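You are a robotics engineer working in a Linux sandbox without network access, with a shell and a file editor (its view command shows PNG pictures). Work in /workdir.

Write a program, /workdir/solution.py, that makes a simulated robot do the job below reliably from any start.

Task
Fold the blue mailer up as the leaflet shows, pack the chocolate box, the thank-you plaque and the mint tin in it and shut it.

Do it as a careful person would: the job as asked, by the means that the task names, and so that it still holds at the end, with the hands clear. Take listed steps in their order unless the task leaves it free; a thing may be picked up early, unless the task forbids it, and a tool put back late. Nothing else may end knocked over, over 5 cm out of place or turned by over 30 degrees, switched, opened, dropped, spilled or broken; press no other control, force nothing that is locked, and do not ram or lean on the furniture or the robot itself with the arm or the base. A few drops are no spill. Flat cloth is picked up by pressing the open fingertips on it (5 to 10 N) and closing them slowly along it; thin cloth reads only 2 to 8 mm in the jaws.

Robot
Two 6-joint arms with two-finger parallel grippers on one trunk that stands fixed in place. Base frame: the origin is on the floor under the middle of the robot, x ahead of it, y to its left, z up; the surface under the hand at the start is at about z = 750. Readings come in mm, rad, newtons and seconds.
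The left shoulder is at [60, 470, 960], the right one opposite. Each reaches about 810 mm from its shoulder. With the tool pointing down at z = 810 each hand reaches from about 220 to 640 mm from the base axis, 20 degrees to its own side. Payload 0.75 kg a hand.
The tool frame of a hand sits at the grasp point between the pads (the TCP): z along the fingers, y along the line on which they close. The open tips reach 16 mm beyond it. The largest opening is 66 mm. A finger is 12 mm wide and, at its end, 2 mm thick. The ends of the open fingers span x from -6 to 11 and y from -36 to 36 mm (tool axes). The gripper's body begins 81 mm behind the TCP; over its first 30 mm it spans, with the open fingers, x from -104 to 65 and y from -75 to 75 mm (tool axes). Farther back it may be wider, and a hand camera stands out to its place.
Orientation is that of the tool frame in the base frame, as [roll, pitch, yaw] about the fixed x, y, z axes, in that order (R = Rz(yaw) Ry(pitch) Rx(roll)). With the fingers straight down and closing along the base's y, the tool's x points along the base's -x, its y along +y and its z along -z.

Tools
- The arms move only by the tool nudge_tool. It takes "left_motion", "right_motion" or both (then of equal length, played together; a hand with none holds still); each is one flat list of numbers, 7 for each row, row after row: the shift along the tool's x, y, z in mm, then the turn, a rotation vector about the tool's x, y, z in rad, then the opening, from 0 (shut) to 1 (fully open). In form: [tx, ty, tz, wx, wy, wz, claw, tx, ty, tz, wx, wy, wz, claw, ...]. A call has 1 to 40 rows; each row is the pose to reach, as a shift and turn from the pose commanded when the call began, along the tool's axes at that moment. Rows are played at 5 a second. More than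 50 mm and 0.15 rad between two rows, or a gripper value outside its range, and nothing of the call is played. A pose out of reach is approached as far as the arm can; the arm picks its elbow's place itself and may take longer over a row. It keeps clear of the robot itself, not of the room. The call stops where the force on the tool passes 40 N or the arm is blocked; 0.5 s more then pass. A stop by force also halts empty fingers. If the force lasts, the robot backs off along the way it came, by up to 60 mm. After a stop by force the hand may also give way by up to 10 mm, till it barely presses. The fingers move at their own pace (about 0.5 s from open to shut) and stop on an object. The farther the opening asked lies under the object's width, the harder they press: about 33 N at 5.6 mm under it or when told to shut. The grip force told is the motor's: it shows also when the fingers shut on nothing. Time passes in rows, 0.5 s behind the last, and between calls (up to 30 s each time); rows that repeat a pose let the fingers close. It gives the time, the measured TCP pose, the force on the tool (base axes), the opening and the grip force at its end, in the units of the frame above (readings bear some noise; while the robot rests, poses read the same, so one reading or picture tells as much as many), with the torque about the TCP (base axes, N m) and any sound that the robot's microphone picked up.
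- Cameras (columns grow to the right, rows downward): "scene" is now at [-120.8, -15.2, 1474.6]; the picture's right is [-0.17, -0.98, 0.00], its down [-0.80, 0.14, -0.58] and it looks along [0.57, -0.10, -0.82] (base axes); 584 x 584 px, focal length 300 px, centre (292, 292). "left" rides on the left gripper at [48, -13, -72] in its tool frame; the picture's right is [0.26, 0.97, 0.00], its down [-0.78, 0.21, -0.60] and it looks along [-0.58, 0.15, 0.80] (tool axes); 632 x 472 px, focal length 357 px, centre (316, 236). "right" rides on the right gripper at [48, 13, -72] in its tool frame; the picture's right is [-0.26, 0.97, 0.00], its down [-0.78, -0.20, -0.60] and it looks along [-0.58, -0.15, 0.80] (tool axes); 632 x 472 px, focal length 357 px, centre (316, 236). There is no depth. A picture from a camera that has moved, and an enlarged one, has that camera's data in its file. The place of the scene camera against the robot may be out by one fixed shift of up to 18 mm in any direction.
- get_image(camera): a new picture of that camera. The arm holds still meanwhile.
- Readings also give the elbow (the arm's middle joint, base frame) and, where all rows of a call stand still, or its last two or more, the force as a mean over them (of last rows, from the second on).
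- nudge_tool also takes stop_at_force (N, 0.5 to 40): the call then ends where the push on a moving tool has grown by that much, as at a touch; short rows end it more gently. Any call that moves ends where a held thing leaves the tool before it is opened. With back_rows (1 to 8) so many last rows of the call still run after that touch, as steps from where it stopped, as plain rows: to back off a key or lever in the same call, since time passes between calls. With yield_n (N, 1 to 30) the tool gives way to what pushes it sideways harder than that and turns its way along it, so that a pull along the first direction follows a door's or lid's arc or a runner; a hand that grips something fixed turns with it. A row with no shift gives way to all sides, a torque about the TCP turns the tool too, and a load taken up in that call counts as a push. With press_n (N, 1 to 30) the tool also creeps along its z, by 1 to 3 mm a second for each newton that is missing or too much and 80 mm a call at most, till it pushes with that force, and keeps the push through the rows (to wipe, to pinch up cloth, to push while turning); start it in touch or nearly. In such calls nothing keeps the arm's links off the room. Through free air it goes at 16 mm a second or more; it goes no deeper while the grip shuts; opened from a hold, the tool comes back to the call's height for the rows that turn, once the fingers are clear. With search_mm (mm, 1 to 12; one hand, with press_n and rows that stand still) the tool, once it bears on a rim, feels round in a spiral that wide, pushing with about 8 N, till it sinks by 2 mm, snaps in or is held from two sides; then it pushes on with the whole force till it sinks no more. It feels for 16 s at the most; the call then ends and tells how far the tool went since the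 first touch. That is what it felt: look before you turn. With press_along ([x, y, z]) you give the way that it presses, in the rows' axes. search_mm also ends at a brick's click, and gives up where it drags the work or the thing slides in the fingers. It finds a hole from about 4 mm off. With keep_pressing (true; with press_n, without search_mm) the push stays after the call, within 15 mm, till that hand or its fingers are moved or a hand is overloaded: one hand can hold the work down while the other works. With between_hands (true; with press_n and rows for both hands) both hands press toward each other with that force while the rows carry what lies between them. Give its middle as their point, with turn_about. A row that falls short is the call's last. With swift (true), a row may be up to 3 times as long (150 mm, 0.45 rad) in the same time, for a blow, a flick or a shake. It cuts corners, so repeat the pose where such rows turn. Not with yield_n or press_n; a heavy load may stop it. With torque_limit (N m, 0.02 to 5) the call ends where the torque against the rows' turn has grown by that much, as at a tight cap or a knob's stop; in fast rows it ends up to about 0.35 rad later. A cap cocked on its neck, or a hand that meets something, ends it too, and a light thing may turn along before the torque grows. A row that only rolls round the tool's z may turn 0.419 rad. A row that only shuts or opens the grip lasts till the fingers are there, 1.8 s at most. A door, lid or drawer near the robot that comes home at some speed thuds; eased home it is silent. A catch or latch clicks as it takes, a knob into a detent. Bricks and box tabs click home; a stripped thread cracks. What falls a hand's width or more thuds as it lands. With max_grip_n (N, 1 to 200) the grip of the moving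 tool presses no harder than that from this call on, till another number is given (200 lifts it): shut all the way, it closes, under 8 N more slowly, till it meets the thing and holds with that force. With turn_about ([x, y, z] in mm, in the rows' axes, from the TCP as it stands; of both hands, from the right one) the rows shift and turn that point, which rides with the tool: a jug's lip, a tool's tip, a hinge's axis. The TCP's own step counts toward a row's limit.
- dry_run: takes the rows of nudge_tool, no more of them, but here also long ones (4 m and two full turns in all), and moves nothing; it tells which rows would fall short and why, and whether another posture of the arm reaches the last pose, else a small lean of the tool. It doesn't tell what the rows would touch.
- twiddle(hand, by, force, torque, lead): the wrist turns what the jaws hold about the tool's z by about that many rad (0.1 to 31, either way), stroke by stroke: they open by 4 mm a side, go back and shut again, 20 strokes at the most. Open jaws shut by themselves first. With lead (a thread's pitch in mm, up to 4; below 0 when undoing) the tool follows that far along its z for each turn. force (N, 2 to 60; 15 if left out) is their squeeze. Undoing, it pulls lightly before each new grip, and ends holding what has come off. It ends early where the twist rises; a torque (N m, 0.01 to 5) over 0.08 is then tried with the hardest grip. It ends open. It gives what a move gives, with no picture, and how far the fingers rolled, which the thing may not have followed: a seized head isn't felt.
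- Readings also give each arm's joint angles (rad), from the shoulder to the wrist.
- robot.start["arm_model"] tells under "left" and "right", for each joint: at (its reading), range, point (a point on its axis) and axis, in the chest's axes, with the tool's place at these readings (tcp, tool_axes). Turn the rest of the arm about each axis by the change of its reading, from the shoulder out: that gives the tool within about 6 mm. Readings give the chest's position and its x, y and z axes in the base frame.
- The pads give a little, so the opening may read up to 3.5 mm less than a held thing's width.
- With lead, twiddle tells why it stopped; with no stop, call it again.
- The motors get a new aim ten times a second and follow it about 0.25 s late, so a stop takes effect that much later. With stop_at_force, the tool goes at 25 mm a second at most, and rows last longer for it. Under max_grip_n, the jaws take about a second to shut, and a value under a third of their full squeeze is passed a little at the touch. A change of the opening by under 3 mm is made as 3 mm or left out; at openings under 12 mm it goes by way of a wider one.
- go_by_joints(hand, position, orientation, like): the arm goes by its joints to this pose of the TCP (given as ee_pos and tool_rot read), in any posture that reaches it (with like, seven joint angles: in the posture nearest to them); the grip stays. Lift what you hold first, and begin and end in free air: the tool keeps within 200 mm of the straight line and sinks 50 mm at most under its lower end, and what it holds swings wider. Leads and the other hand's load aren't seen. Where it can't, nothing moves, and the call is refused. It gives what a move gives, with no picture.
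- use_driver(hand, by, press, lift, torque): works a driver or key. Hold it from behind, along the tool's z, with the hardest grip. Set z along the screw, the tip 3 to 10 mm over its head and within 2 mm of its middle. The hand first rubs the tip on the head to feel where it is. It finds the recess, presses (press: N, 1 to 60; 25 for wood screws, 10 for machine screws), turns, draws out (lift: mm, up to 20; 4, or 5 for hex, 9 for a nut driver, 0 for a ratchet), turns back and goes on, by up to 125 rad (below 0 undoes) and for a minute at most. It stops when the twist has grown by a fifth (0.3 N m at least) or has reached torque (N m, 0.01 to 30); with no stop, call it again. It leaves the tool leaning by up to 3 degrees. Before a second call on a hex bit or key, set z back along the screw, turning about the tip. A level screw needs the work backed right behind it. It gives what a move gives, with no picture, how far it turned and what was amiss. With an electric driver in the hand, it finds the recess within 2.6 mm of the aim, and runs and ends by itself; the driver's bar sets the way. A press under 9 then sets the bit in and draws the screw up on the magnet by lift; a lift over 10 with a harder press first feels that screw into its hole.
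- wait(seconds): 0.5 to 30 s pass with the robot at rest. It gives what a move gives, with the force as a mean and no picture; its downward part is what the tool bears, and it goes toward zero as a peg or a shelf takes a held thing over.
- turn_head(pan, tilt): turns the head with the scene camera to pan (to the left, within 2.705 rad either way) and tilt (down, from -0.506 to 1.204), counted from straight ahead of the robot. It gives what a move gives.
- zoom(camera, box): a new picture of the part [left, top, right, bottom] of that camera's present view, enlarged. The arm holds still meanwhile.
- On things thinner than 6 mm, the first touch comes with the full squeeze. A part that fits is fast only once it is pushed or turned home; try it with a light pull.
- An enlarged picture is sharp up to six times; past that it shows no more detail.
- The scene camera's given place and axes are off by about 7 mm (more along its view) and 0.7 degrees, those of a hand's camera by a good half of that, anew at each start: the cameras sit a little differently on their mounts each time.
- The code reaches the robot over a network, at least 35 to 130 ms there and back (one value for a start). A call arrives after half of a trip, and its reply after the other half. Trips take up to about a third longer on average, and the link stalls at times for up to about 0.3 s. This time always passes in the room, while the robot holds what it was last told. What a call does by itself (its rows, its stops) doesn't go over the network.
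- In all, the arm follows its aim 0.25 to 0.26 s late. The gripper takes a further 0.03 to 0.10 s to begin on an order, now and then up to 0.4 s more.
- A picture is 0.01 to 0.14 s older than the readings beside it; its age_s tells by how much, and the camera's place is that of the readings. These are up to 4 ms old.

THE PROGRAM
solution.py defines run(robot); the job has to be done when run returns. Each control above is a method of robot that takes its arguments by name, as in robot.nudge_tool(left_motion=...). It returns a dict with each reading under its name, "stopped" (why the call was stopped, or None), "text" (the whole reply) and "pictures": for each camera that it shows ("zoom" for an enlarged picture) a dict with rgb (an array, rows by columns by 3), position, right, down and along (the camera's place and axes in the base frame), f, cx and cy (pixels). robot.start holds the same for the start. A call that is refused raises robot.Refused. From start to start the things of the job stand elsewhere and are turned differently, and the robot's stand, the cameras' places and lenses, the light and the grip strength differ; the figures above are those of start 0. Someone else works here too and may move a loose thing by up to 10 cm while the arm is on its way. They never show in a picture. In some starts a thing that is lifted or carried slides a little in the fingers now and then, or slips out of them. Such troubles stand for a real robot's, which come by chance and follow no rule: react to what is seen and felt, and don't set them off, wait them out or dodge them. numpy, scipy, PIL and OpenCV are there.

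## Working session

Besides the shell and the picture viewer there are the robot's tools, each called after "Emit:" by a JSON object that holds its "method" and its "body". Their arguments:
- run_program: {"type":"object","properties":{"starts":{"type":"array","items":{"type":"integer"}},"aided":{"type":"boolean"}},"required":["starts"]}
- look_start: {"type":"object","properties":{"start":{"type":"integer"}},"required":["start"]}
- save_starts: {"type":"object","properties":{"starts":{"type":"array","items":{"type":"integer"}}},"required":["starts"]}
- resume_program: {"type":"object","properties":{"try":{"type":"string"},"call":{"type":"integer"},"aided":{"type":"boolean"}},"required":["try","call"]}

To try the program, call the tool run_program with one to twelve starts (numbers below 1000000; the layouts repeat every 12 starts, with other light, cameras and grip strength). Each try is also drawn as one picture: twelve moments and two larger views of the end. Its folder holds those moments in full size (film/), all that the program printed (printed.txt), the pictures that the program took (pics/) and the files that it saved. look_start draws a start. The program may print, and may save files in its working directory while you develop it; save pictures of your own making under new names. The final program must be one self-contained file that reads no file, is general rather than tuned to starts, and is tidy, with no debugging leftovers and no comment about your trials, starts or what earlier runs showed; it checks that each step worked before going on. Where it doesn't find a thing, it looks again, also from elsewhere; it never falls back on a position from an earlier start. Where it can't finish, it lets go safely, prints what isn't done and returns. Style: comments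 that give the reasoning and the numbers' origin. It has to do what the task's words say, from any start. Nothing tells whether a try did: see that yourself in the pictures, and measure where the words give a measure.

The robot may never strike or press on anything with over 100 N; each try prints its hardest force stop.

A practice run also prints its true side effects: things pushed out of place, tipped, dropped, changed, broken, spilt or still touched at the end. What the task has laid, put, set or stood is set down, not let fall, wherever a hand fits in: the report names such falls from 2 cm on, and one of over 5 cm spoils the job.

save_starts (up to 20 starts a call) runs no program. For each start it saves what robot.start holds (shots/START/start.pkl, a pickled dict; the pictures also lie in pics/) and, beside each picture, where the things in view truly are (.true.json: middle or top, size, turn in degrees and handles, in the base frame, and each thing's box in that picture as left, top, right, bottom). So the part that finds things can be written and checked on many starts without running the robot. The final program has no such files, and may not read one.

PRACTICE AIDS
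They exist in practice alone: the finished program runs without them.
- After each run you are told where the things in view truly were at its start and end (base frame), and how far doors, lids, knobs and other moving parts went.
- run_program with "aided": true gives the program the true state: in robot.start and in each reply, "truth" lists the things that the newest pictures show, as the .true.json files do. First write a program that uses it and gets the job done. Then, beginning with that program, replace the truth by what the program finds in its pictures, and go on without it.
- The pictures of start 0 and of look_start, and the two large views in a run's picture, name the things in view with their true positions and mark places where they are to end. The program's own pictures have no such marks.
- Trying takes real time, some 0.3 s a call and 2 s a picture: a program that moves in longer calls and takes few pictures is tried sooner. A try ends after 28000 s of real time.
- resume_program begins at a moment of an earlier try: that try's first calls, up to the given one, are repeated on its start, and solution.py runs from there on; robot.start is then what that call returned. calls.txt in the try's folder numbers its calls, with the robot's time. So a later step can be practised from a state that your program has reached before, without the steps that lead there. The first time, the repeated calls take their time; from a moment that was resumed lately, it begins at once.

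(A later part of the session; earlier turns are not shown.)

```bash
cd /workdir && sed -n 1,330p dev/src/p4.py
```

```text
# ---------------------------------------------------------------------------------- looking

HEAD_TILT = 0.93     # rad; takes in the whole table


def apart(first, second):
    """The distance and the turn between two poses on the table."""
    return np.hypot(first[0] - second[0], first[1] - second[1]), abs(wrap(first[2] - second[2]))


class Lookout:
    """Takes the pictures and keeps what they tell of the mailer."""

    def __init__(self, rig):
        self.rig, self.pan, self.whole = rig, None, None
        self.pose, self.angles = np.array([330.0, 0, 0]), dict.fromkeys(PANELS, 0.0)

    def face(self, pan):
        if pan != self.pan:
            self.rig.call('turn_head', pan=pan, tilt=HEAD_TILT)
            self.pan, self.whole = pan, self.picture('scene')

    def picture(self, camera, box=None):
        if box is None:
            view = View(self.rig.call('get_image', camera=camera)['pictures'][camera])
        else:
            view = View(self.rig.call('zoom', camera=camera, box=box)['pictures']['zoom'])
        arms = {arm.hand: arm for arm in self.rig.arms}
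        if camera == 'scene':
            view.eye, view.axes = self.rig.calibration.camera(camera, view)
        elif camera in self.rig.calibration.mounts:
            view.eye, view.axes = self.rig.calibration.camera(camera, view, arms.pop(camera).joints())
        else:
            return view
        for arm in arms.values():
            view.cover(arm.balls())
        return view

    def close_up(self, points, margin):
        """An enlarged scene picture of the points and margin mm round them."""
        pixels, full = self.whole.project(points), len(self.whole.blue)
        size = min(np.ptp(pixels, axis=0).max() + 2 * margin * self.whole.pixels_per_mm(points.mean(0)), full)
        corner = np.clip((pixels.min(0) + pixels.max(0) - size) / 2, 0, full - size)
        return self.picture('scene', np.r_[corner, corner + size].tolist())

    def survey(self, *outcomes):
        """Measures the mailer and makes its frame the rig's; gives the picture.

        Each outcome names folds that may have changed and the angles that they would have then.
        """
        guesses = [{**self.angles, **outcome} for outcome in (*outcomes, {})]
        changed = {name for outcome in outcomes for name in outcome if 'top' not in name}
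        loose = {'lid': (-75, 95)} if self.angles['back wall'] > 45 else {}
        changed.update(loose)

        def doubts(guess, puzzled):
            """An inner wall may be hidden, so it stays near its guess. If nothing fits, the lid's parts may be anywhere."""
            ends = {name: [g[name] for g in ([guess] if 'inner' in name else guesses)] for name in changed}
            ranges = {name: (min(angles) - 15, min(max(angles) + 20, 103)) for name, angles in ends.items()}
            if puzzled and loose:
                ranges.update(dict.fromkeys(carried('lid'), (-21, 103)), **loose)
            return {name: ranges[name] for name in PANELS if name in ranges}

        puzzled = False
        for pan, margin in ((0, 35), (0, 35), (0, 250), (0, 35), (0.3, 400), (0, 35), (-0.3, 400), (0, 35)):
            self.face(pan)
            corners = np.concatenate([PANELS[name].outline @ rot.T[:2] + origin for guess in guesses
                                      for name, (rot, origin) in panel_frames(self.pose, guess).items()])
            sighting = Sighting(self.close_up(corners, margin), self.pose)
            _, pose, angles = max((sighting.measure(self.pose, guess, doubts(guess, puzzled), 125 + margin)
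                                   for guess in guesses), key=lambda measured: measured[0])
            if min(sighting.agreement(pose, angles, 2.5 if self.rig.calibration.values.any() else 10)) > 0.65:
                framed, self.pose = margin < 100 and apart(pose, self.pose)[0] < 35, pose
                if framed:
                    self.angles, self.rig.frame = angles, placed(pose)
                    return sighting.view
            else:
                puzzled = True
        raise Trouble('the mailer cannot be made out')

    def measure_lid(self, arm):
        """The angles of the lid and its tuck flap, from a hand that looks along their creases."""
        sighting = Sighting(self.picture(arm.hand), self.pose)
        flaps = (50, 65, 90) if self.angles['tuck flap'] > 30 else (0, 20)
        angles = max(({**self.angles, 'lid': lid, 'tuck flap': flap} for lid in range(90, -76, -3) for flap in flaps),
                     key=partial(sighting.score, self.pose))
        for name, doubt in (('tuck flap', 15), ('lid', 3), ('tuck flap', 3)):
            angles[name] = sighting.scan(self.pose, angles, name, angles[name] - doubt, angles[name] + doubt)
        self.angles = angles

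    def outlines(self, name, near=None):
        """Looks for a thing, close up with the head turned three ways and then from each hand."""
        for pan in (0, 0.3, -0.3):
            self.face(pan)
            grey = table_colour(self.whole)
            if near is None:
                view = self.close_up(grid([230, 650], [-560, 560], [TABLE]), 0)
                outline = thing_outline(view, name, grey)
                if outline is None:
                    continue
                near = view.on_level(outline.mean(0, keepdims=True), TABLE + 15)[0]
            view, near = self.close_up(placed(near)[1][None], 170), None
            yield view, thing_outline(view, name, grey)
        for view in map(self.picture, HANDS):
            yield view, thing_outline(view, name, table_colour(view))

    def find(self, name, near=None):
        """The pose of a thing that lies flat on the table."""
        for view, outline in self.outlines(name, near):
            if outline is not None:
                pose, misfit = fit_thing(view, name, outline)
                if misfit < 4:
                    return pose
        raise Trouble(f'the {name} is not to be seen lying flat on the table')

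    def in_mailer(self, name):
        rot, origin = placed(self.pose)
        for view, outline in self.outlines(name, self.pose):
            if outline is not None:
                u, v, _ = (view.on_level(outline.mean(0, keepdims=True), TABLE + 40)[0] - origin) @ rot
                return abs(u) < HALF_DEPTH + 10 and abs(v) < HALF_WIDTH
        return False


# ---------------------------------------------------------------------------------- the job

HOME = (393, -20, 0)     # here both arms reach every fold, and the front wall is clear of the deck
MIDDLE = (378, 0, 0)     # here both arms reach the middle of the finished box from above
WORLD = (0, 0, 0)
GRASP = tool(0, 0, 180)  # the hand on a thing, in the thing's frame
TRIES = 5
FULL_GRIP = 200
HOLD_OFF = 62            # with the holding hand this far off the middle, an inner wall swings past its camera

# Hand camera poses for the calibration: the TCP's x, y to the hand's own side and height over the
# table; the tool's azimuth, tilt and roll. They turn every joint widely and all look at the blank.
VIEWPOINTS = ((460, 220, 110, 120, 60, -120), (490, 200, 120, 80, 60, -90), (320, 170, 190, 30, 50, -120),
              (310, 30, 180, 30, 50, 150), (440, 130, 100, 100, 20, -60), (490, 80, 140, 100, 0, -90),
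              (340, 0, 170, 40, 0, 30), (390, 230, 150, 140, 60, 90), (380, 200, 110, 120, 60, 120),
              (350, 200, 100, 70, 40, 30))

Step = namedtuple('Step', 'name done do check', defaults=[None])


def arc(hinge, outward, angle, radius, push=0, lift=0, under=MID, **rest):
    """A goal on the underside of a panel that is turned up by angle from outward, radius from its crease.

    push is the force toward the crease, lift the one that turns the panel on.
    """
    cos, sin = np.cos(np.radians(angle)), np.sin(np.radians(angle))
    along, normal = cos * np.array(outward) + sin * UP, cos * UP - sin * np.array(outward)
    return Goal(np.r_[hinge, MID] + radius * along - under * normal, force=lift * normal - push * along, **rest)


def crease_force(angle, radius):
    """What it takes to fold a 190 mm crease: 0.26 N m a radian at first, under half of that once it yields."""
    return 260 * np.radians(min(angle, 0.45 * angle + 6)) / radius


class Job:
    def __init__(self, robot):
        self.rig = Rig(robot)
        self.left, self.right = self.rig.arms
        self.lookout = Lookout(self.rig)
        self.holder = None       # the arm that holds the mailer down
        self.calibrated, self.places, self.clicked, self.packed = False, {}, [], []

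    # -- the order of work

    def steps(self):
        """The leaflet's steps. Creased card springs back by about 70 degrees, so each fold is bent far over."""
        left, right = self.left, self.right

        def past(name, angle):
            return lambda: self.lookout.angles[name] > angle

        def look(*outcomes):
            return partial(self.lookout.survey, *outcomes)

        def ears(arm):
            return [Step(f'fold in the {name}', past(name, 70), partial(self.fold_ear, arm, end), look({name: 97}))
                    for end, name in ((-1, f'{arm.hand} front ear'), (1, f'{arm.hand} back ear'))]

        def side(arm):
            outer, top, inner = (f'{arm.hand} {part}' for part in ('outer wall', 'wall top', 'inner wall'))
            lifted, sprung, unrolled, rolled = ({outer: a, top: b, inner: c} for a, b, c in
                                                ((0, 5, 20), (45, 48, 20), (50, 46, 65), (90, 90, 90)))
            return [Step(f'raise the {arm.hand} side', past(outer, 22), partial(self.raise_side, arm), look(sprung, lifted)),
                    Step(f'roll in the {arm.hand} side', lambda: past(outer, 80)() and arm in self.clicked,
                         partial(self.roll_side, arm, rolled, sprung, unrolled), look(rolled, sprung, unrolled))]

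        def wing(arm):
            name = f'{arm.hand} wing'
            return Step(f'fold in the {name}', past(name, 82), partial(self.fold_wing, arm),
                        partial(self.inspect_lid, {name: 97}) if arm is right else look({name: 97}))

        # Bent far over, a wall presses its ears back against the flat side walls.
        return [
            Step('calibrate', lambda: self.calibrated, self.calibrate),
            Step('find the things', lambda: self.places, self.find_things),
            *[Step(f'move the {name} out of the way', partial(self.out_of_the_way, name), partial(self.clear, name),
                   self.find_things) for name in THINGS],
            Step('lift the right wing', self.wing_lifted, self.lift_wing, look({'right wing': 18})),
            Step('stand up the back wall', past('back wall', 75), self.fold_back_wall,
                 look({'back wall': 89, 'lid': -46, 'left back ear': -45, 'right back ear': -45}, {'right wing': 0})),
            Step('stand up the front wall', past('front wall', 75), self.fold_front_wall,
                 look({'front wall': 90, 'left front ear': -29, 'right front ear': -29})),
            *ears(left), *ears(right), *side(right), *side(left),
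            Step('fold in the tuck flap', past('tuck flap', 45), self.fold_tuck, look({'tuck flap': 61})),
            wing(left), wing(right),
            Step('open the lid wide', lambda: self.lid_opening() > 127, self.open_lid, self.inspect_lid),
            *[Step(f'pack the {name}', partial(self.packed.count, name), partial(self.pack, name),
                   partial(self.check_packed, name)) for name in THINGS],
            Step('lower the lid', lambda: self.lid_opening() < 102, self.lower_lid, partial(self.inspect_lid, {'lid': 5})),
            Step('shut the lid', lambda: self.lid_opening() < 7, self.shut_lid,
                 partial(self.inspect_lid, {'lid': 91, 'tuck flap': 88}, {'lid': 45, 'tuck flap': 55}))]

    def run(self):
        """Works through the steps; gives the names of those that are not done."""
        steps = self.steps()
        while steps and self.insist(steps[0]):
            steps.pop(0)
        for tidy in (self.let_go, *(partial(self.park, arm) for arm in self.rig.arms)):
            self.attempt('clear the hands', tidy)
        return [step.name for step in steps]

    def insist(self, step):
        for _ in range(TRIES):
            if step.done():
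                break
            self.attempt(step.name, step.do)
            if step.check and not self.attempt(step.name, step.check):     # a hand may be in the way
                self.attempt(step.name, self.park_both)
                self.attempt(step.name, step.check)
        return step.done()

    def attempt(self, name, action):
        """Tells whether the action went through. If it did not, the hands have backed off."""
        try:
            action()
            return True
        except Trouble as trouble:
            print(f'{name}: {trouble}')
            for arm in sorted(self.rig.arms, key=lambda arm: arm is self.holder):
                with suppress(Trouble):
                    arm.back_off()
            self.holder = None
            return False
        finally:
            for arm in self.rig.arms:
                if arm is not self.holder:
                    arm.free()

    def wing_lifted(self):
        return self.lookout.angles['right wing'] > 9 or self.lookout.angles['back wall'] > 20

    def lid_opening(self):
        return 180 - self.lookout.angles['back wall'] - self.lookout.angles['lid']

    # -- postures

    def park(self, arm):
        """Lifts a hand to where it hides nothing from the scene camera."""
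        frame, self.rig.frame, arm.finger = self.rig.frame, placed(WORLD), 0
        try:
            tip, spot = arm.aim()[0], [300, 430 * arm.side, 235]
            if tip[2] < 130:
                arm.go(Goal([*tip[:2], 130]))
            if np.linalg.norm(tip - spot) > 5:
                arm.swing(spot, DOWN, JAWS)
        finally:
            self.rig.frame = frame

    def park_both(self):
        self.let_go()
        for arm in self.rig.arms:
            self.park(arm)

    def aside(self, arm, rot, opening, flip=False):
        """Takes up a new posture beside the mailer, where the hand has room to turn."""
        spot, arm.finger = [-20, 200 * arm.side, 130], 0
        if arm.aim()[0][2] < 200:
            arm.go(Goal(spot))
        arm.swing(spot, rot, opening, flip)

    def hold_down(self, arm, v, crosswise=False):
        """Pins the base to the table with two spread fingers, and measures the mailer as it then lies.

        Crosswise the gripper's body stays clear of the lid's flaps; else it leaves the side walls free.
        """
        rot, u = (tool(0, 0, 180), -15) if crosswise else (tool(-90 * arm.side, 0, 180), 0)
        if self.holder is arm and turn_between(arm.aim()[1], rot) < 0.3:
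            if abs(arm.aim()[0][1] - v) < 6:
                return
            arm.go(Goal(arm.aim()[0] + 15 * UP, rows=3))
        else:
            self.bring_home()
            self.aside(arm, rot, 20)
            arm.go(Goal([-25, v, 105]))
            self.look_again()
            arm.go(Goal([u - 8, v, 60], rot))     # narrow, and clear of the lid
        self.holder = arm
        self.press_down(arm, (u, v), 18, rot, 56)
        self.lookout.survey()

    def look_again(self):
        """Makes sure that the mailer was not moved while the hands were on their way."""
        pose = self.lookout.pose
        self.lookout.survey()
        if max(apart(pose, self.lookout.pose)) > 6:
            raise Trouble('the mailer was moved meanwhile')

    def let_go(self):
        """Takes the holding hand out of the mailer."""
        arm, self.holder = self.holder, None
        if arm:
            tip = arm.aim()[0]
            arm.go(Goal(tip + 4 * UP, rows=2), Goal(tip + 10 * UP), Goal(tip + 16 * UP, opening=20, rows=2),
                   Goal([tip[0] - 8, tip[1], 60]), Goal([-25, tip[1], 100]), Goal([-30, 200 * arm.side, 130]))
            arm.free()

    @staticmethod
    def press_down(arm, spot, force, rot=None, opening=0):
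        arm.go(Goal([*spot, 19], rot, opening))
        arm.learn(0.5)
        arm.bear(Goal([*spot, CARD], rows=3, force=-0.6 * force * UP),
                 *[Goal([*spot, CARD], rows=1, force=-share * force * UP) for share in (0.75, 0.88, 1)])
```

```bash
cd /workdir && sed -n '331,$p' dev/src/p4.py
```

```text
    # -- getting ready

    def calibrate(self):
        for arm in self.rig.arms:
            arm.hop(arm.q)
            self.park(arm)
        calibration, lookout = self.rig.calibration, self.lookout
        scene = lookout.survey()
        calibration.blank_at(lookout.pose)
        calibration.add('scene', scene)
        calibration.solve()
        lookout.survey()
        for arm in self.rig.arms:
            if arm.hand in calibration.mounts:
                continue
            pose, s, shots, self.rig.frame = lookout.pose, arm.side, [], placed(WORLD)
            for x, y, z, azimuth, tilt, roll in VIEWPOINTS:
                rot = tool(-s * azimuth, tilt, -s * roll)
                arm.swing([x, s * y, z] + rot @ FINGERTIP, rot, JAWS)
                shots.append((lookout.picture(arm.hand), arm.joints()))
            self.park(arm)
            lookout.survey()
            if max(apart(pose, lookout.pose)) > 1.5:
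                raise Trouble('the blank was moved meanwhile')
            for view, q in shots:
                calibration.add(arm.hand, view, q)
        if min(calibration.solve().values()) < 0.45:
            self.rig.calibration = Calibration()
            raise Trouble('the pictures do not agree with each other')
        lookout.pose, self.calibrated = calibration.poses[-1], True

    def bring_home(self, home=HOME):
        """Brings the mailer to where the arms reach it, and leaves it measured."""
        self.let_go()
        for _ in range(TRIES):
            self.lookout.survey()
            pose, angles = self.lookout.pose, self.lookout.angles
            distance, turn = apart(pose, home)
            # The flat blank takes the longest reaches; later there is more slack, most for a turn to the left.
            if angles['back wall'] < 20:
                near = distance < 7 and turn < 3
            elif home == HOME:
                near = distance < 14 and pose[0] > HOME[0] - 8 and -4 < pose[2] < 9
            elif len(self.packed) < len(THINGS):
                near = distance < 14 and turn < 8
            else:
                near = distance < 23 and -5 < pose[2] < 13
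            if near:
                return
            goal = (*home[:2], pose[2] - np.clip(pose[2], -40, 40))
            way = np.linspace(pose, goal, int(distance / 8 + turn / 3) + 3)
            if angles['front wall'] > 70:
                self.tow(way)
            else:
                self.drag(way, (85, 120) if pose[0] < 330 and angles['back wall'] < 10 else (0, 130))
        raise Trouble('the mailer does not follow the fingers')

    def drag(self, way, spot):
        """Slides the blank along a way of poses under two fingertips, which grip card better than the table does."""
        def at(arm, pose, z, force=0, rows=None):
            rot, origin = placed(pose)
            tip = origin + rot @ [spot[0], spot[1] * arm.side, z - TABLE]
            return Goal(tip, tool(-50 * arm.side, 12), 0, rows, -force * UP)

        arms, self.rig.frame = self.rig.arms, placed(WORLD)
        for arm in arms:
            arm.finger = 0
            arm.swing(*at(arm, way[0], 90)[:3])
            arm.go(at(arm, way[0], 17))
            arm.learn()
        self.rig.move({arm: [at(arm, way[0], 3, 4, 3)] for arm in arms})
        landed = {arm: arm.miss() for arm in arms}
        self.rig.move({arm: [at(arm, pose, 3, 4, 1) for pose in way] for arm in arms})
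        # The soft arms lag; their readings tell by how much.
        ends = {arm: at(arm, way[-1], 3).tip + (landed[arm] - arm.miss()) * [1, 1, 0] for arm in arms}
        self.rig.move({arm: [Goal(end, rows=4, force=-4 * UP), Goal(end, rows=2), Goal(end + 37 * UP, rows=2),
                             Goal([380, 200 * arm.side, 130])] for arm, end in ends.items()})

    def tow(self, way):
        """Slides the box along a way of poses by its front wall. The hand leans away from a lowered lid."""
        arm = self.left if way[0][1] > HOME[1] + 30 else self.right
        grip = ry(self.lookout.angles['front wall']) @ [-58, 25 * arm.side, 0] + [-HALF_DEPTH, 0, MID]
        rot = tool(-90 * arm.side, 0 if self.lid_opening() > 102 else 50)
        self.aside(arm, rot, 36)
        arm.go(Goal([grip[0], 150 * arm.side, 115]), Goal(grip + 40 * UP))
        arm.learn()
        arm.go(Goal(grip, rows=3), Goal(grip, opening=0, rows=4), max_grip_n=FULL_GRIP)
        self.rig.frame = placed(way[-1])
        arm.go(Goal(grip, rot, rows=len(way)), Goal(grip, rows=3))
        arm.learn(1)
        arm.go(Goal(grip, rows=3), Goal(grip, opening=36, rows=3), Goal(grip + 45 * UP),
               Goal([grip[0], 150 * arm.side, 115]), Goal([-20, 200 * arm.side, 130]))

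    # -- folding

    @staticmethod
    def pry(arm, hinge, outward, length, top, push, lift=lambda angle: 1, rot=lambda angle: None):
        """Lifts a panel that lies flat to the angle top: a fingertip pushes on its cut edge and takes it up by friction."""
        beside = np.r_[hinge, 0] + (length + 8) * np.array(outward)
        arm.go(Goal(beside + 40 * UP, rot(0), JAWS), Goal(beside + 14 * UP, rows=2))
        arm.learn()
        arm.go(Goal(beside, rows=3, force=-2 * UP), arc(hinge, outward, 0, length, push + 0.5, -2, 0.4, rows=4))
        arm.go(*[arc(hinge, outward, angle, length, push, lift(angle), 0.4, rot=rot(angle), rows=3)
                 for angle in (3, 6, 9, 12, 16, *range(20, top + 1, 5))])

    def lift_wing(self):
        """The right wing is the handle by which a finger gets under the lid. It must not stand too steeply for that."""
        left, right, hinge, outward = self.left, self.right, (188, -WING_CREASE), (0, -1, 0)
        length = WING_EDGE - WING_CREASE
        self.bring_home()
        left.finger, right.finger = 0, -1
        left.swing([175, 60, 50], tool(-40, 36), 0)
        right.swing([188, -160, 50], ry(-4) @ tool(90, 24, 90), JAWS)
        self.press_down(left, (175, 60), 10)
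        # Under an edge that stands up a little already, the finger slips in as far as its push takes it.
        top, push = (40, 5.5) if self.lookout.angles['right wing'] < 2 else (30, 4)
        self.pry(right, hinge, outward, length, top, push)
        self.rig.wait(3)
        right.go(arc(hinge, outward, top - 3, length + 16, rows=2), Goal([150, -220, 50]))
        left.go(Goal([175, 60, 50]), Goal([-10, 110, 60]))

    def fold_back_wall(self):
        """Lifts lid and back wall together on one finger, pinches the lid, and with it folds the wall far over."""
        left, right, crease, height = self.left, self.right, np.array([HALF_DEPTH, 0, MID]), LID_CREASE - HALF_DEPTH

        def fork(angle, radius, v, tilt, rows=2, above=0):
            rot = ry(-min(angle, 16 + 0.6 * angle)) @ tool(90, tilt, 90)
            return Goal(crease + ry(-angle) @ [radius, v, above], rot, JAWS, rows,
                        ry(-angle) @ UP * crease_force(angle, radius))

        def on_lid(wall, lid, opening, force, rows=2, under=0):
            tip = crease + ry(-wall) @ [height, -74, 0] + ry(-lid) @ [22, 0, -under]
            return Goal(tip, rx(-25) @ ry(-lid) @ tool(90, 90, 90), opening, rows, force)

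        if not self.wing_lifted():     # a failed try may have flattened it
            self.lift_wing()
        self.bring_home()
        wall, lid = self.lookout.angles['back wall'], self.lookout.angles['lid']
        left.finger, right.finger = 0, -1
        left.swing([-43, 35, 45], tool(-12, 39, 90), 0)
        if wall < 20:
            right.swing([150, -200, 50], fork(0, 92, -150, 55).rot, JAWS)
            right.go(fork(0, 92, -152, 55, None, 20), fork(0, 92, -148, 55, 2, 9))
            right.learn(0.7)
            self.press_down(left, (-43, 35), 18)
            # The finger keeps just off the table: pushed along it at this slant, it would dig in.
            right.go(fork(0, 92, -146, 55, 2, 2.5), fork(0, 92, -95, 55, 6, 2),
                     *[fork(*place) for place in ((8, 92, -93, 58), (16, 92, -91, 65), (25, 92, -88, 72), (35, 92, -84, 80),
                                                  (45, 93, -80, 82), (55, 93, -80, 82), (65, 93, -80, 82))],
                     *[on_lid(angle, angle, JAWS, ry(-angle) @ UP * 2.5, under=MID) for angle in (80, 92, 105)])
            right.go(on_lid(105, 105, 0, ry(-105) @ UP * 2.5, 5, MID), max_grip_n=FULL_GRIP)
            right.finger = 0
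        else:     # it stands half way, and the lid can be pinched where it is
            right.finger, pinch = 0, on_lid(wall, max(wall + lid, 42), 40, (0, 0, 0), None)
            right.swing(pinch.tip - 130 * pinch.rot[:, 2], pinch.rot, 40)
            self.press_down(left, (-43, 35), 18)
            right.go(pinch, pinch._replace(opening=0, rows=5), on_lid(105, 90, 0, (0, 0, 0), None), max_grip_n=FULL_GRIP)
        if right.width() < CARD / 2:
            raise Trouble('the lid is not between the fingers')
        # The lid is bent back on the way, so that it will lean well clear of the hands that work in the box.
        right.go(on_lid(120, 100, 0, (-2, 0, -3)), on_lid(135, 92, 0, (-1, 0, -5)))
        right.bear(*[on_lid(wall, lid, 0, -down * UP) for wall, lid, down in
                     ((146, 84, 9), (150, 80, 10), (153, 77, 11), (156, 76, 11.5), (159, 76, 11.5), (161, 76, 11.5))])
        self.rig.wait(10)     # the crease sets while it is held
        right.go(*[on_lid(wall, lid, 0, (-ahead, 0, -down)) for wall, lid, ahead, down in
                   ((148, 76, 0, 5), (135, 73, 0, 2), (120, 66, 0.5, 1), (105, 56, 0.5, 0), (90, 42, 0, 0))])
        tip, rot = right.aim()
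        right.go(Goal(tip, opening=40, rows=3), Goal(tip - 110 * rot[:, 2]), Goal([100, -230, 130], opening=JAWS))
        left.go(Goal([-43, 35, 50]), Goal([-50, 120, 70]))

    def fold_front_wall(self):
        left, right, hinge, outward = self.left, self.right, (-HALF_DEPTH, 60), (-1, 0, 0)
        length = -FRONT_EDGE - HALF_DEPTH

        def rot(angle):     # leans away from the holding hand as the wall comes over
            return rx(np.interp(angle, [50, 100], [8, 28])) @ tool(0, 12, -90)

        def behind(angle, share=1.0, rows=1):
            return arc(hinge, outward, angle, 60, 0, share * crease_force(angle, 60), rot=rot(angle), rows=rows,
                       opening=np.interp(angle, [90, 130], [JAWS, 23]))

        self.bring_home()
        left.finger, right.finger = 0, 1
        left.swing([-10, 110, 45], tool(-75, 38, -90), 0)
        right.swing([-120, -130, 90], rot(0), JAWS)
        left.go(Goal([34, 84, 30]))
        self.press_down(left, (33, 84), 19)
        if self.lookout.angles['front wall'] < 15:
            self.pry(right, hinge, outward, length, 50, 5.5, lambda angle: 1 + crease_force(angle, length), rot)
        right.go(arc(hinge, outward, 48, 90, rows=None), arc(hinge, outward, 10, 84, rows=3), behind(10, 0, 2),
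                 *[behind(angle, rows=2 if angle < 50 else 1) for angle in (*range(20, 131, 10), 136, 143, 149, 155)])
        self.rig.wait(10)
        right.go(*[behind(angle, max(0, angle - 88) / 70) for angle in range(140, 59, -10)],
                 Goal([-95, 60, 110], opening=JAWS), Goal([-95, -150, 110]), Goal([-20, -200, 130]))
        left.go(Goal([34, 84, 8], rows=3), Goal([34, 84, 33]), Goal([0, 110, 110]), Goal([-20, 200, 130]))

    def fold_ear(self, arm, end):
        """One finger wraps the ear round onto its wall while the other goes behind the wall; then they pinch."""
        s, rot = arm.side, tool(-90 * arm.side, 67)

        def at(inside, v, opening=0, rows=None, force=(0, 0), z=27):
            return Goal([end * (HALF_DEPTH - inside), s * v, z], rot, opening, rows, [-end * force[0], -s * force[1], 0])

        self.hold_down(self.other(arm), -s * 10)
        if turn_between(arm.aim()[1], rot) > 0.3:
            self.aside(arm, rot, 0, flip=True)
        arm.finger = -end * s
        arm.go(Goal([arm.aim()[0][0], s * 180, 52], rot, 0), at(-55, 180, z=42), at(-55, 165))
        arm.learn()
        arm.go(at(-54, 122), *[at(inside, v, opening, 2, force) for inside, v, opening, force in (
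            (-36, 123, 0, (0.5, 0)), (-18, 129, 0, (1, -0.3)), (0, 131, 0, (1, 0)), (16, 126, 20, (1, 0.5)),
            (24, 112, 46, (0.5, 1.5)), (26, 95, 56, (0, 2)), (24, 80, 56, (0, 2)), (18, 70, 40, (0, 2)), (12, 68, 26, (0, 1)))])
        arm.go(at(4, 68, 4.6, 3), max_grip_n=FULL_GRIP)
        self.rig.wait(0.5)
        arm.go(at(30, 70, 53, 3), at(46, 80, JAWS, 2), at(48, 180, JAWS))

    def other(self, arm):
        return self.right if arm is self.left else self.left

    @staticmethod
    def over_side(arm, v, z, tilt, opening=0, force=(0, 0), rows=None):
        """A goal across the middle of a side wall. With opening None the lower finger stays on the wall's outside."""
        s = arm.side
        if opening is None:
            opening = (100 - v) / np.cos(np.radians(tilt))
        # The turn and the lean keep the gripper's body off the lid and the other hand.
        rot = (rz(s * np.interp(tilt, [20, 60], [0, 12])) @ ry(-np.interp(tilt, [0, 55], [12, 0]))
               @ tool(-90 * s, tilt, -90 * s))
        return Goal([0, s * v, z], rot, opening, rows, [0, -s * force[0], -force[1]])

    def raise_side(self, arm):
        """Pries up the inner wall, stands the whole side up from below, and bends it flat over the ears."""
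        s, outward, at = arm.side, (0, arm.side, 0), partial(self.over_side, arm)

        def rot(tilt):
            return tool(-90 * s, tilt, -90 * s)

        self.hold_down(self.other(arm), -s * HOLD_OFF)
        self.aside(arm, rot(20), JAWS)
        arm.finger = s
        arm.swing([0, s * 260, 60], rot(20), JAWS)
        if self.lookout.angles[f'{arm.hand} inner wall'] < 15:
            self.pry(arm, (0, s * 176.7), outward, INNER_EDGE - 176.7, 50, 3.5)     # more would buckle the side
            arm.go(arc((0, s * 176.7), outward, 46, 92, rows=2))
        arm.go(Goal([0, s * 330, 60], rot(30)))
        arm.finger = -s
        arm.go(Goal([0, s * 266, 30], rot(44), 0, 4), Goal([0, s * 264, 7], rows=2))
        arm.learn(0.5)
        arm.go(Goal([0, s * 240, 6], rows=3), *[
            arc((0, s * HALF_WIDTH), outward, angle, np.interp(angle, [2, 12, 24, 40, 60, 90], [141, 136, 126, 112, 101, 98]),
                lift=0.8, rot=rot(np.interp(angle, [2, 12, 24, 90], [44, 58, 66, 62])), rows=2 if angle < 30 else 1)
            for angle in (6, 12, 18, 24, 32, 40, 50, 60, 70, 80, 88, 93)])
        arm.go(at(78, 101, 72, 0, (2, 0.5), 2), at(60, 97, 78, 0, (2, 1.5), 3), at(58, 88, 76, 0, (3, 12), 4))
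        arm.bear(at(58, 81, 68, 0, (2, 13), 3), at(58, 80, 66, 0, (2, 15), 2), at(58, 78, 64, 0, (1, 15), 2))
        self.rig.wait(5)
        arm.go(at(62, 90, 66, 0, (0, 1), 3), at(110, 102, 62, rows=4), at(170, 102, 55, rows=3), at(215, 102, 52, rows=3))

    def roll_side(self, arm, *outcomes):
        """Rolls the inner wall down between the fingers, over the ears. A push on the top squares the roll."""
        at, outer = partial(self.over_side, arm), f'{arm.hand} outer wall'
        self.hold_down(self.other(arm), -arm.side * HOLD_OFF)
        if turn_between(arm.aim()[1], at(215, 102, 52).rot) > 0.3:
            self.aside(arm, at(215, 102, 52).rot, 0)
        arm.finger, self.rig.heard = -arm.side, ''
        if self.lookout.angles[outer] < 80:
            arm.go(at(215, 102, 52), at(165, 100, 52, 53), at(100, 98, 52, 53, (1, 0), 4), at(66, 96, 50, None, (2, 1), 3),
                   at(52, 80, 30, None, (2, 2.5), 4), at(50, 62, 17, None, (1.5, 2.5), 3),
                   at(56, 44, 8, None, (1.5, 2.5), 3), at(70, 29, 3, None, (1, 2), 3), at(69, 16, 0, 32, (0, 1), 3))
        else:     # rolled already, but the tabs stand beside their slots
            arm.go(at(130, 110, 0, 40), at(72, 100, 0, 40), at(72, 25, 0, 40))
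        self.pinch_side(arm)
        self.lookout.survey(*outcomes)
        if self.lookout.angles[outer] > 80:
            arm.go(at(170, 110, 60), at(60, 105, 68), at(60, 92, 68))
            arm.bear(*[at(60, 81, 68, 0, (0, down), 4) for down in (8, 12, 16)])
            arm.go(at(60, 100, 68, rows=3), at(170, 110, 60), at(215, 110, 52))
            if 'click' in self.rig.heard:
                self.clicked.append(arm)

    def pinch_side(self, arm):
        """Works the tabs into the slots. A hard pinch jams them on the base; under a light one they slide along."""
        at = partial(self.over_side, arm)
        arm.finger = arm.side
        arm.go(at(100, 22, 0, 18, (0, -2), 4))
        for _ in range(3):
            arm.go(at(100, 26, 0, 0, (0, -2), 5), at(100, 26, 0, 0, (0, -2), 3), max_grip_n=6)
            arm.go(at(100, 17, 0, 0, (0, 3), 5), at(100, 17, 0, 0, (0, 3), 5))
            if 'click' in self.rig.heard:
                break
        arm.finger = 0
        tip = arm.aim()[0]
        arm.go(Goal(tip, opening=33, rows=3), Goal(tip + 85 * UP), max_grip_n=FULL_GRIP)
        arm.finger = -arm.side
        arm.go(at(170, 110, 40), at(215, 110, 52))

    def view_lid(self, arm):
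        """The scene camera sees the lid's angle poorly, and half open like shut, so a hand looks from the side.

        Gives the lid's axes and the middle of its crease, in the mailer's frame.
        """
        lookout = self.lookout
        self.aside(arm, tool(-90 * arm.side, 67), JAWS, flip=True)
        arm.go(Goal([30, 225 * arm.side, 115], tool(-90 * arm.side, 50)))
        lookout.measure_lid(arm)
        rot, origin = panel_frames(WORLD, lookout.angles)['lid']
        return rot, origin + rot @ [LID_CREASE, 0, 0] - TABLE * UP

    def lead_tuck(self, jaws, bent, rest, push=0):
        """Pinches the tuck flap from the side, bends it and the lid, holds them, and lets them back to rest.

        bent and rest are the lid's opening (None leaves it) and the flap's angle; push is a force toward the crease.
        """
        arm, crease = self.left, self.view_lid(self.left)[1]
        start = self.lid_opening(), max(0, self.lookout.angles['tuck flap'])
        bent, rest = ((opening or start[0], flap) for opening, flap in (bent, rest))

        def at(state, v, opening, rows=None, force=0):
            lid = ry(state[0] - 180)
            tip = crease + lid @ ([TUCK_CREASE - LID_CREASE, v, 0] + ry(-state[1]) @ [40, 0, 0])
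            return Goal(tip, lid @ ry(-state[1]) @ tool(-90, 90, -90), opening, rows, -force * lid[:, 0])

        arm.swing(*at(start, 200, jaws)[:3], flip=True)
        arm.go(at(start, 110, jaws))
        arm.learn(0.5)
        arm.go(at(start, 66, jaws), at(start, 66, 0, 5), max_grip_n=FULL_GRIP)
        arm.go(*[at(state, 66, 0, 3, force) for *state, force in np.linspace((*start, 0), (*bent, push), 8)[1:]])
        self.rig.wait(4)
        arm.go(*[at(state, 66, 0, 3, force) for *state, force in np.linspace((*bent, push), (*rest, 0), 4)[1:]],
               at(rest, 66, 33, 3), at(rest, 190, 33))

    def fold_tuck(self):
        self.hold_down(self.right, -HOLD_OFF)
        self.lead_tuck(JAWS, (None, 112), (None, 64))     # the crease's limit is 114

    def fold_wing(self, arm):
        """Like an ear, with the lid for the wall. The finger pushes far out on the wing, or the lid would give instead."""
        s = arm.side
        self.hold_down(self.other(arm), -s * 10, crosswise=True)
        lid, crease = self.view_lid(arm)

        def at(inside, v, opening, rows=None, force=(0, 0)):
            return Goal(crease + lid @ [58, s * v, inside], lid @ tool(-90 * s, 90, -90 * s), opening, rows,
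                        lid @ [0, -s * force[1], force[0]])

        arm.finger = -s
        arm.swing(*at(-30, 205, 0)[:3], flip=True)
        arm.go(at(-30, 175, 0))
        arm.learn(0.5)
        arm.go(at(-26, 140, 0), at(0, 140, 0, 3, (1, 0)), *[at(inside, v, opening, 2, force) for inside, v, opening, force in (
            (16, 140, 0, (1, 0)), (30, 135, 10, (1, 0.5)), (44, 123, 30, (1, 1)), (49, 107, 56, (0.5, 1.5)),
            (42, 90, 64, (0, 2.3)), (33, 74, 56, (0, 2.5)), (22, 62, 40, (0, 2)), (14, 58, 26, (0, 1)))])
        arm.go(at(4, 58, 4.6, 3), max_grip_n=FULL_GRIP)
        self.rig.wait(3)
        arm.go(at(30, 58, 53, 3), at(50, 70, JAWS, 2), at(56, 90, JAWS, 2), at(56, 190, JAWS), at(56, 230, JAWS))

    def open_lid(self):
        """Bends the lid back till its flaps are out of the way of the hand that packs."""
        self.hold_down(self.right, -10, crosswise=True)
        self.lead_tuck(40, (178, 64), (140, 64))

    # -- the things

    def pick_up(self, name, pose):
        """Grips a thing by its long sides and lifts it a little. Gives the arm and the fingertips' height on it."""
        arm = self.left if pose[1] > 0 else self.right
        arm.finger = 0
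        for _ in range(TRIES):     # it may be moved while the hand is on its way
            # Of the two ways round, this one keeps the last joint off its limit, here and on to the box.
            easiest = np.degrees(np.arctan2(*(pose[:2] - shoulder(arm.hand)[:2])[::-1])) - 105 * arm.side
            pose = np.array([*pose[:2], easiest + wrap(pose[2] - easiest, 180)])
            self.rig.frame = placed(pose)
            arm.swing([0, 0, 130], GRASP, JAWS)
            arm.go(Goal([0, 0, 80]))
            aimed, pose = pose, self.lookout.find(name, pose)
            pose[2] = aimed[2] + wrap(pose[2] - aimed[2], 180)
            if max(apart(pose, aimed)) < 10:
                break
        self.rig.frame = placed(pose)
        arm.go(Goal([0, 0, 28], GRASP))
        arm.learn()
        arm.go(Goal([0, 0, 8], rows=3))
        if arm.miss()[2] > 4:
            raise Trouble(f'a finger has landed on the {name}')
        arm.go(Goal([0, 0, 4], rows=1), Goal([0, 0, 4], opening=0, rows=6), max_grip_n=25)
        if not -5 < arm.width() - THINGS[name][1] < 4:
            raise Trouble(f'the {name} is not in the fingers')
        arm.laden, height = True, 4 + arm.miss()[2]
        arm.go(Goal([0, 0, 30], rows=3))
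        return arm, height

    @staticmethod
    def set_down(arm, name, spot):
        """Lowers the fingertips to the spot and opens them just enough."""
        arm.go(Goal(spot + 14 * UP))
        arm.learn()
        arm.go(Goal(spot, rows=3, force=-2 * UP))
        arm.laden, arm.way_back = False, []
        arm.go(Goal(spot + UP, opening=THINGS[name][1] + 7, rows=3), Goal([*spot[:2], 100]), max_grip_n=FULL_GRIP)

    def clear(self, name):
        """Moves a thing to the table's side."""
        if not self.places:
            self.find_things()
        arm, height = self.pick_up(name, self.places.pop(name))
        y = 475 * arm.side
        x = min(range(300, 521, 10), key=lambda x: abs(x - self.rig.frame[1][0]) + 20 * sum(
            max(0, 115 - np.hypot(x - other[0], y - other[1])) for other in self.places.values()))
        self.rig.frame = placed((x, y, -90 * arm.side))
        arm.go(Goal([0, 0, 30], GRASP))
        self.set_down(arm, name, height * UP)

    def find_things(self):
        self.places = {}
        self.park_both()
        self.places = {name: self.lookout.find(name) for name in THINGS}

    def out_of_the_way(self, name):
        """Folding sweeps the hands low over 390 mm to either side of the mailer."""
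        return name in self.places and abs(self.places[name][1] - HOME[1]) > 390 + THINGS[name][0] / 2

    def pack(self, name):
        """Stacks a thing in the middle of the box, where neither the tuck flap nor the wings come."""
        self.bring_home(MIDDLE)
        self.park_both()
        arm, height = self.pick_up(name, self.lookout.find(name))
        s, floor = arm.side, CARD + sum(THINGS[other][2] for other in self.packed)
        # It travels low as far as it can, so that a slip is no fall.
        self.rig.frame = placed(self.lookout.pose)
        arm.go(Goal([-25, s * 200, 30], rz(-90 * s) @ GRASP))
        self.lookout.survey()
        arm.go(Goal([-25, s * 185, 30], rz(-90 * s) @ GRASP), Goal([-25, s * 180, 103]), Goal([-25, s * 20, 103]), Goal([2, 0, 96]))
        self.set_down(arm, name, np.array([2, 0, floor + height]))
        arm.go(Goal([-25, s * 20, 105], opening=33), Goal([-25, s * 200, 110]))

    def check_packed(self, name):
        self.park_both()
        self.lookout.survey()
        if self.lookout.in_mailer(name):
            self.packed.append(name)

    # -- shutting

    def lower_lid(self):
        """Bends the lid forward so that it rests about upright.

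        A push would tip the light box over, but the bent flap turns the lid with hardly any force.
        """
        self.bring_home(MIDDLE)
        self.lead_tuck(40, (46, 94), (84, 64), 2.5)

    @staticmethod
    def astride(u, z, lean, opening, push=0, down=0, tilt=25, rows=6):
        """A goal for the right hand over the lid; lean raises its front finger."""
        return Goal([u, 30, z], ry(lean) @ tool(90, tilt), opening, rows, (push, 0, -down))

    def reach_over(self, goal, finger):
        """Brings a finger of the right hand in from the side."""
        arm = self.right
        self.aside(arm, goal.rot, goal.opening)
        arm.finger = finger
        arm.swing([goal.tip[0], -170, goal.tip[2]], goal.rot, goal.opening)
        arm.go(goal)
        arm.learn(0.7)

    def shut_lid(self):
        """Tucks the lid in, and holds it down till its creases have set."""
        arm, ajar = self.right, self.lid_opening() < 20
        if ajar:
            self.reach_over(self.astride(-10, 135, 8, 62, rows=None), -1)
        else:
            self.bring_home(MIDDLE)
            self.tuck_lid()
        arm.go(self.astride(-18, 80, 8, 62, 0, 7))
        self.rig.wait(10)
        # Straight up first, so that a lid which springs open does not take the box along.
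        tip = arm.aim()[0]
        arm.go(Goal([*tip[:2], 110], rows=4), Goal([*tip[:2], 210]), Goal([0, -200, 190]))

    def tuck_lid(self):
        """The rear finger brings the lid down while the front one curls the tuck flap in behind the front wall.

        That would push the box away, so the left hand stands behind it.
        """
        left, right, astride = self.left, self.right, self.astride

        def backstop(u, v, force=0, rows=None, z=40):
            return Goal([u, v, z], tool(max(-114, -111 - self.lookout.pose[2]), 67), 0, rows, (-force, 0, 0))

        if left.q[4] > 0:
            self.aside(left, tool(-90, 67), 0, flip=True)
        left.finger = 0
        left.swing(*backstop(80, 170, z=60)[:3], flip=True)
        self.reach_over(astride(68, 226, 0, 10, tilt=45, rows=None), 1)
        right.go(astride(18, 203, -4, 33, 0, 0.6, 40), astride(-22, 180, 4, 59, -0.3, 1, 30))
        left.go(backstop(80, 130), backstop(72, 24))
        left.learn()
        left.go(backstop(60, 24, 0, 3))
        # The flap's edge clears the front wall only if it is bent by over 108 degrees while the lid is still
        # 36 degrees open. This way was fitted to a spring model of both creases, to do that in spite of 7 mm of error.
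        way = ((-58, 152, 5, 61, -0.6, 1.8), (-45, 128, -5, 63, 2, 2.4), (-31, 117, -20, 51, 4.4, 3.7),
               (-37, 99, -22, 39, 3.5, 5.9), (-48, 97, -8, 40, 1.7, 4.9))
        self.rig.move({right: [astride(*place) for place in way],
                       left: [backstop(60, 24, force, 6) for force in (0, 0.7, 3.4, 3.1, 0.9)]}, max_grip_n=15)
        right.finger = -1     # the front finger lets the flap go, or the lid's corner would wedge in the jaws
        self.rig.move({right: [astride(-5, 97, 2, 58, 0, 3, rows=4), astride(-12, 82, 8, 62, 0, 5, rows=4)],
                       left: [backstop(60, 24, 0, 3)]}, max_grip_n=FULL_GRIP)
        left.go(backstop(73, 40), backstop(85, 170), backstop(85, 190, z=110))
        left.free()

    def inspect_lid(self, *outcomes):
        self.rig.wait(4)     # a lid that will not stay has moved by now
        self.lookout.survey(*outcomes)
        self.view_lid(self.right if self.holder is self.left else self.left)


def run(robot):
    undone = Job(robot).run()
    print(f'Not done: {", ".join(undone)}.' if undone else 'The mailer is folded, packed and shut.')
```

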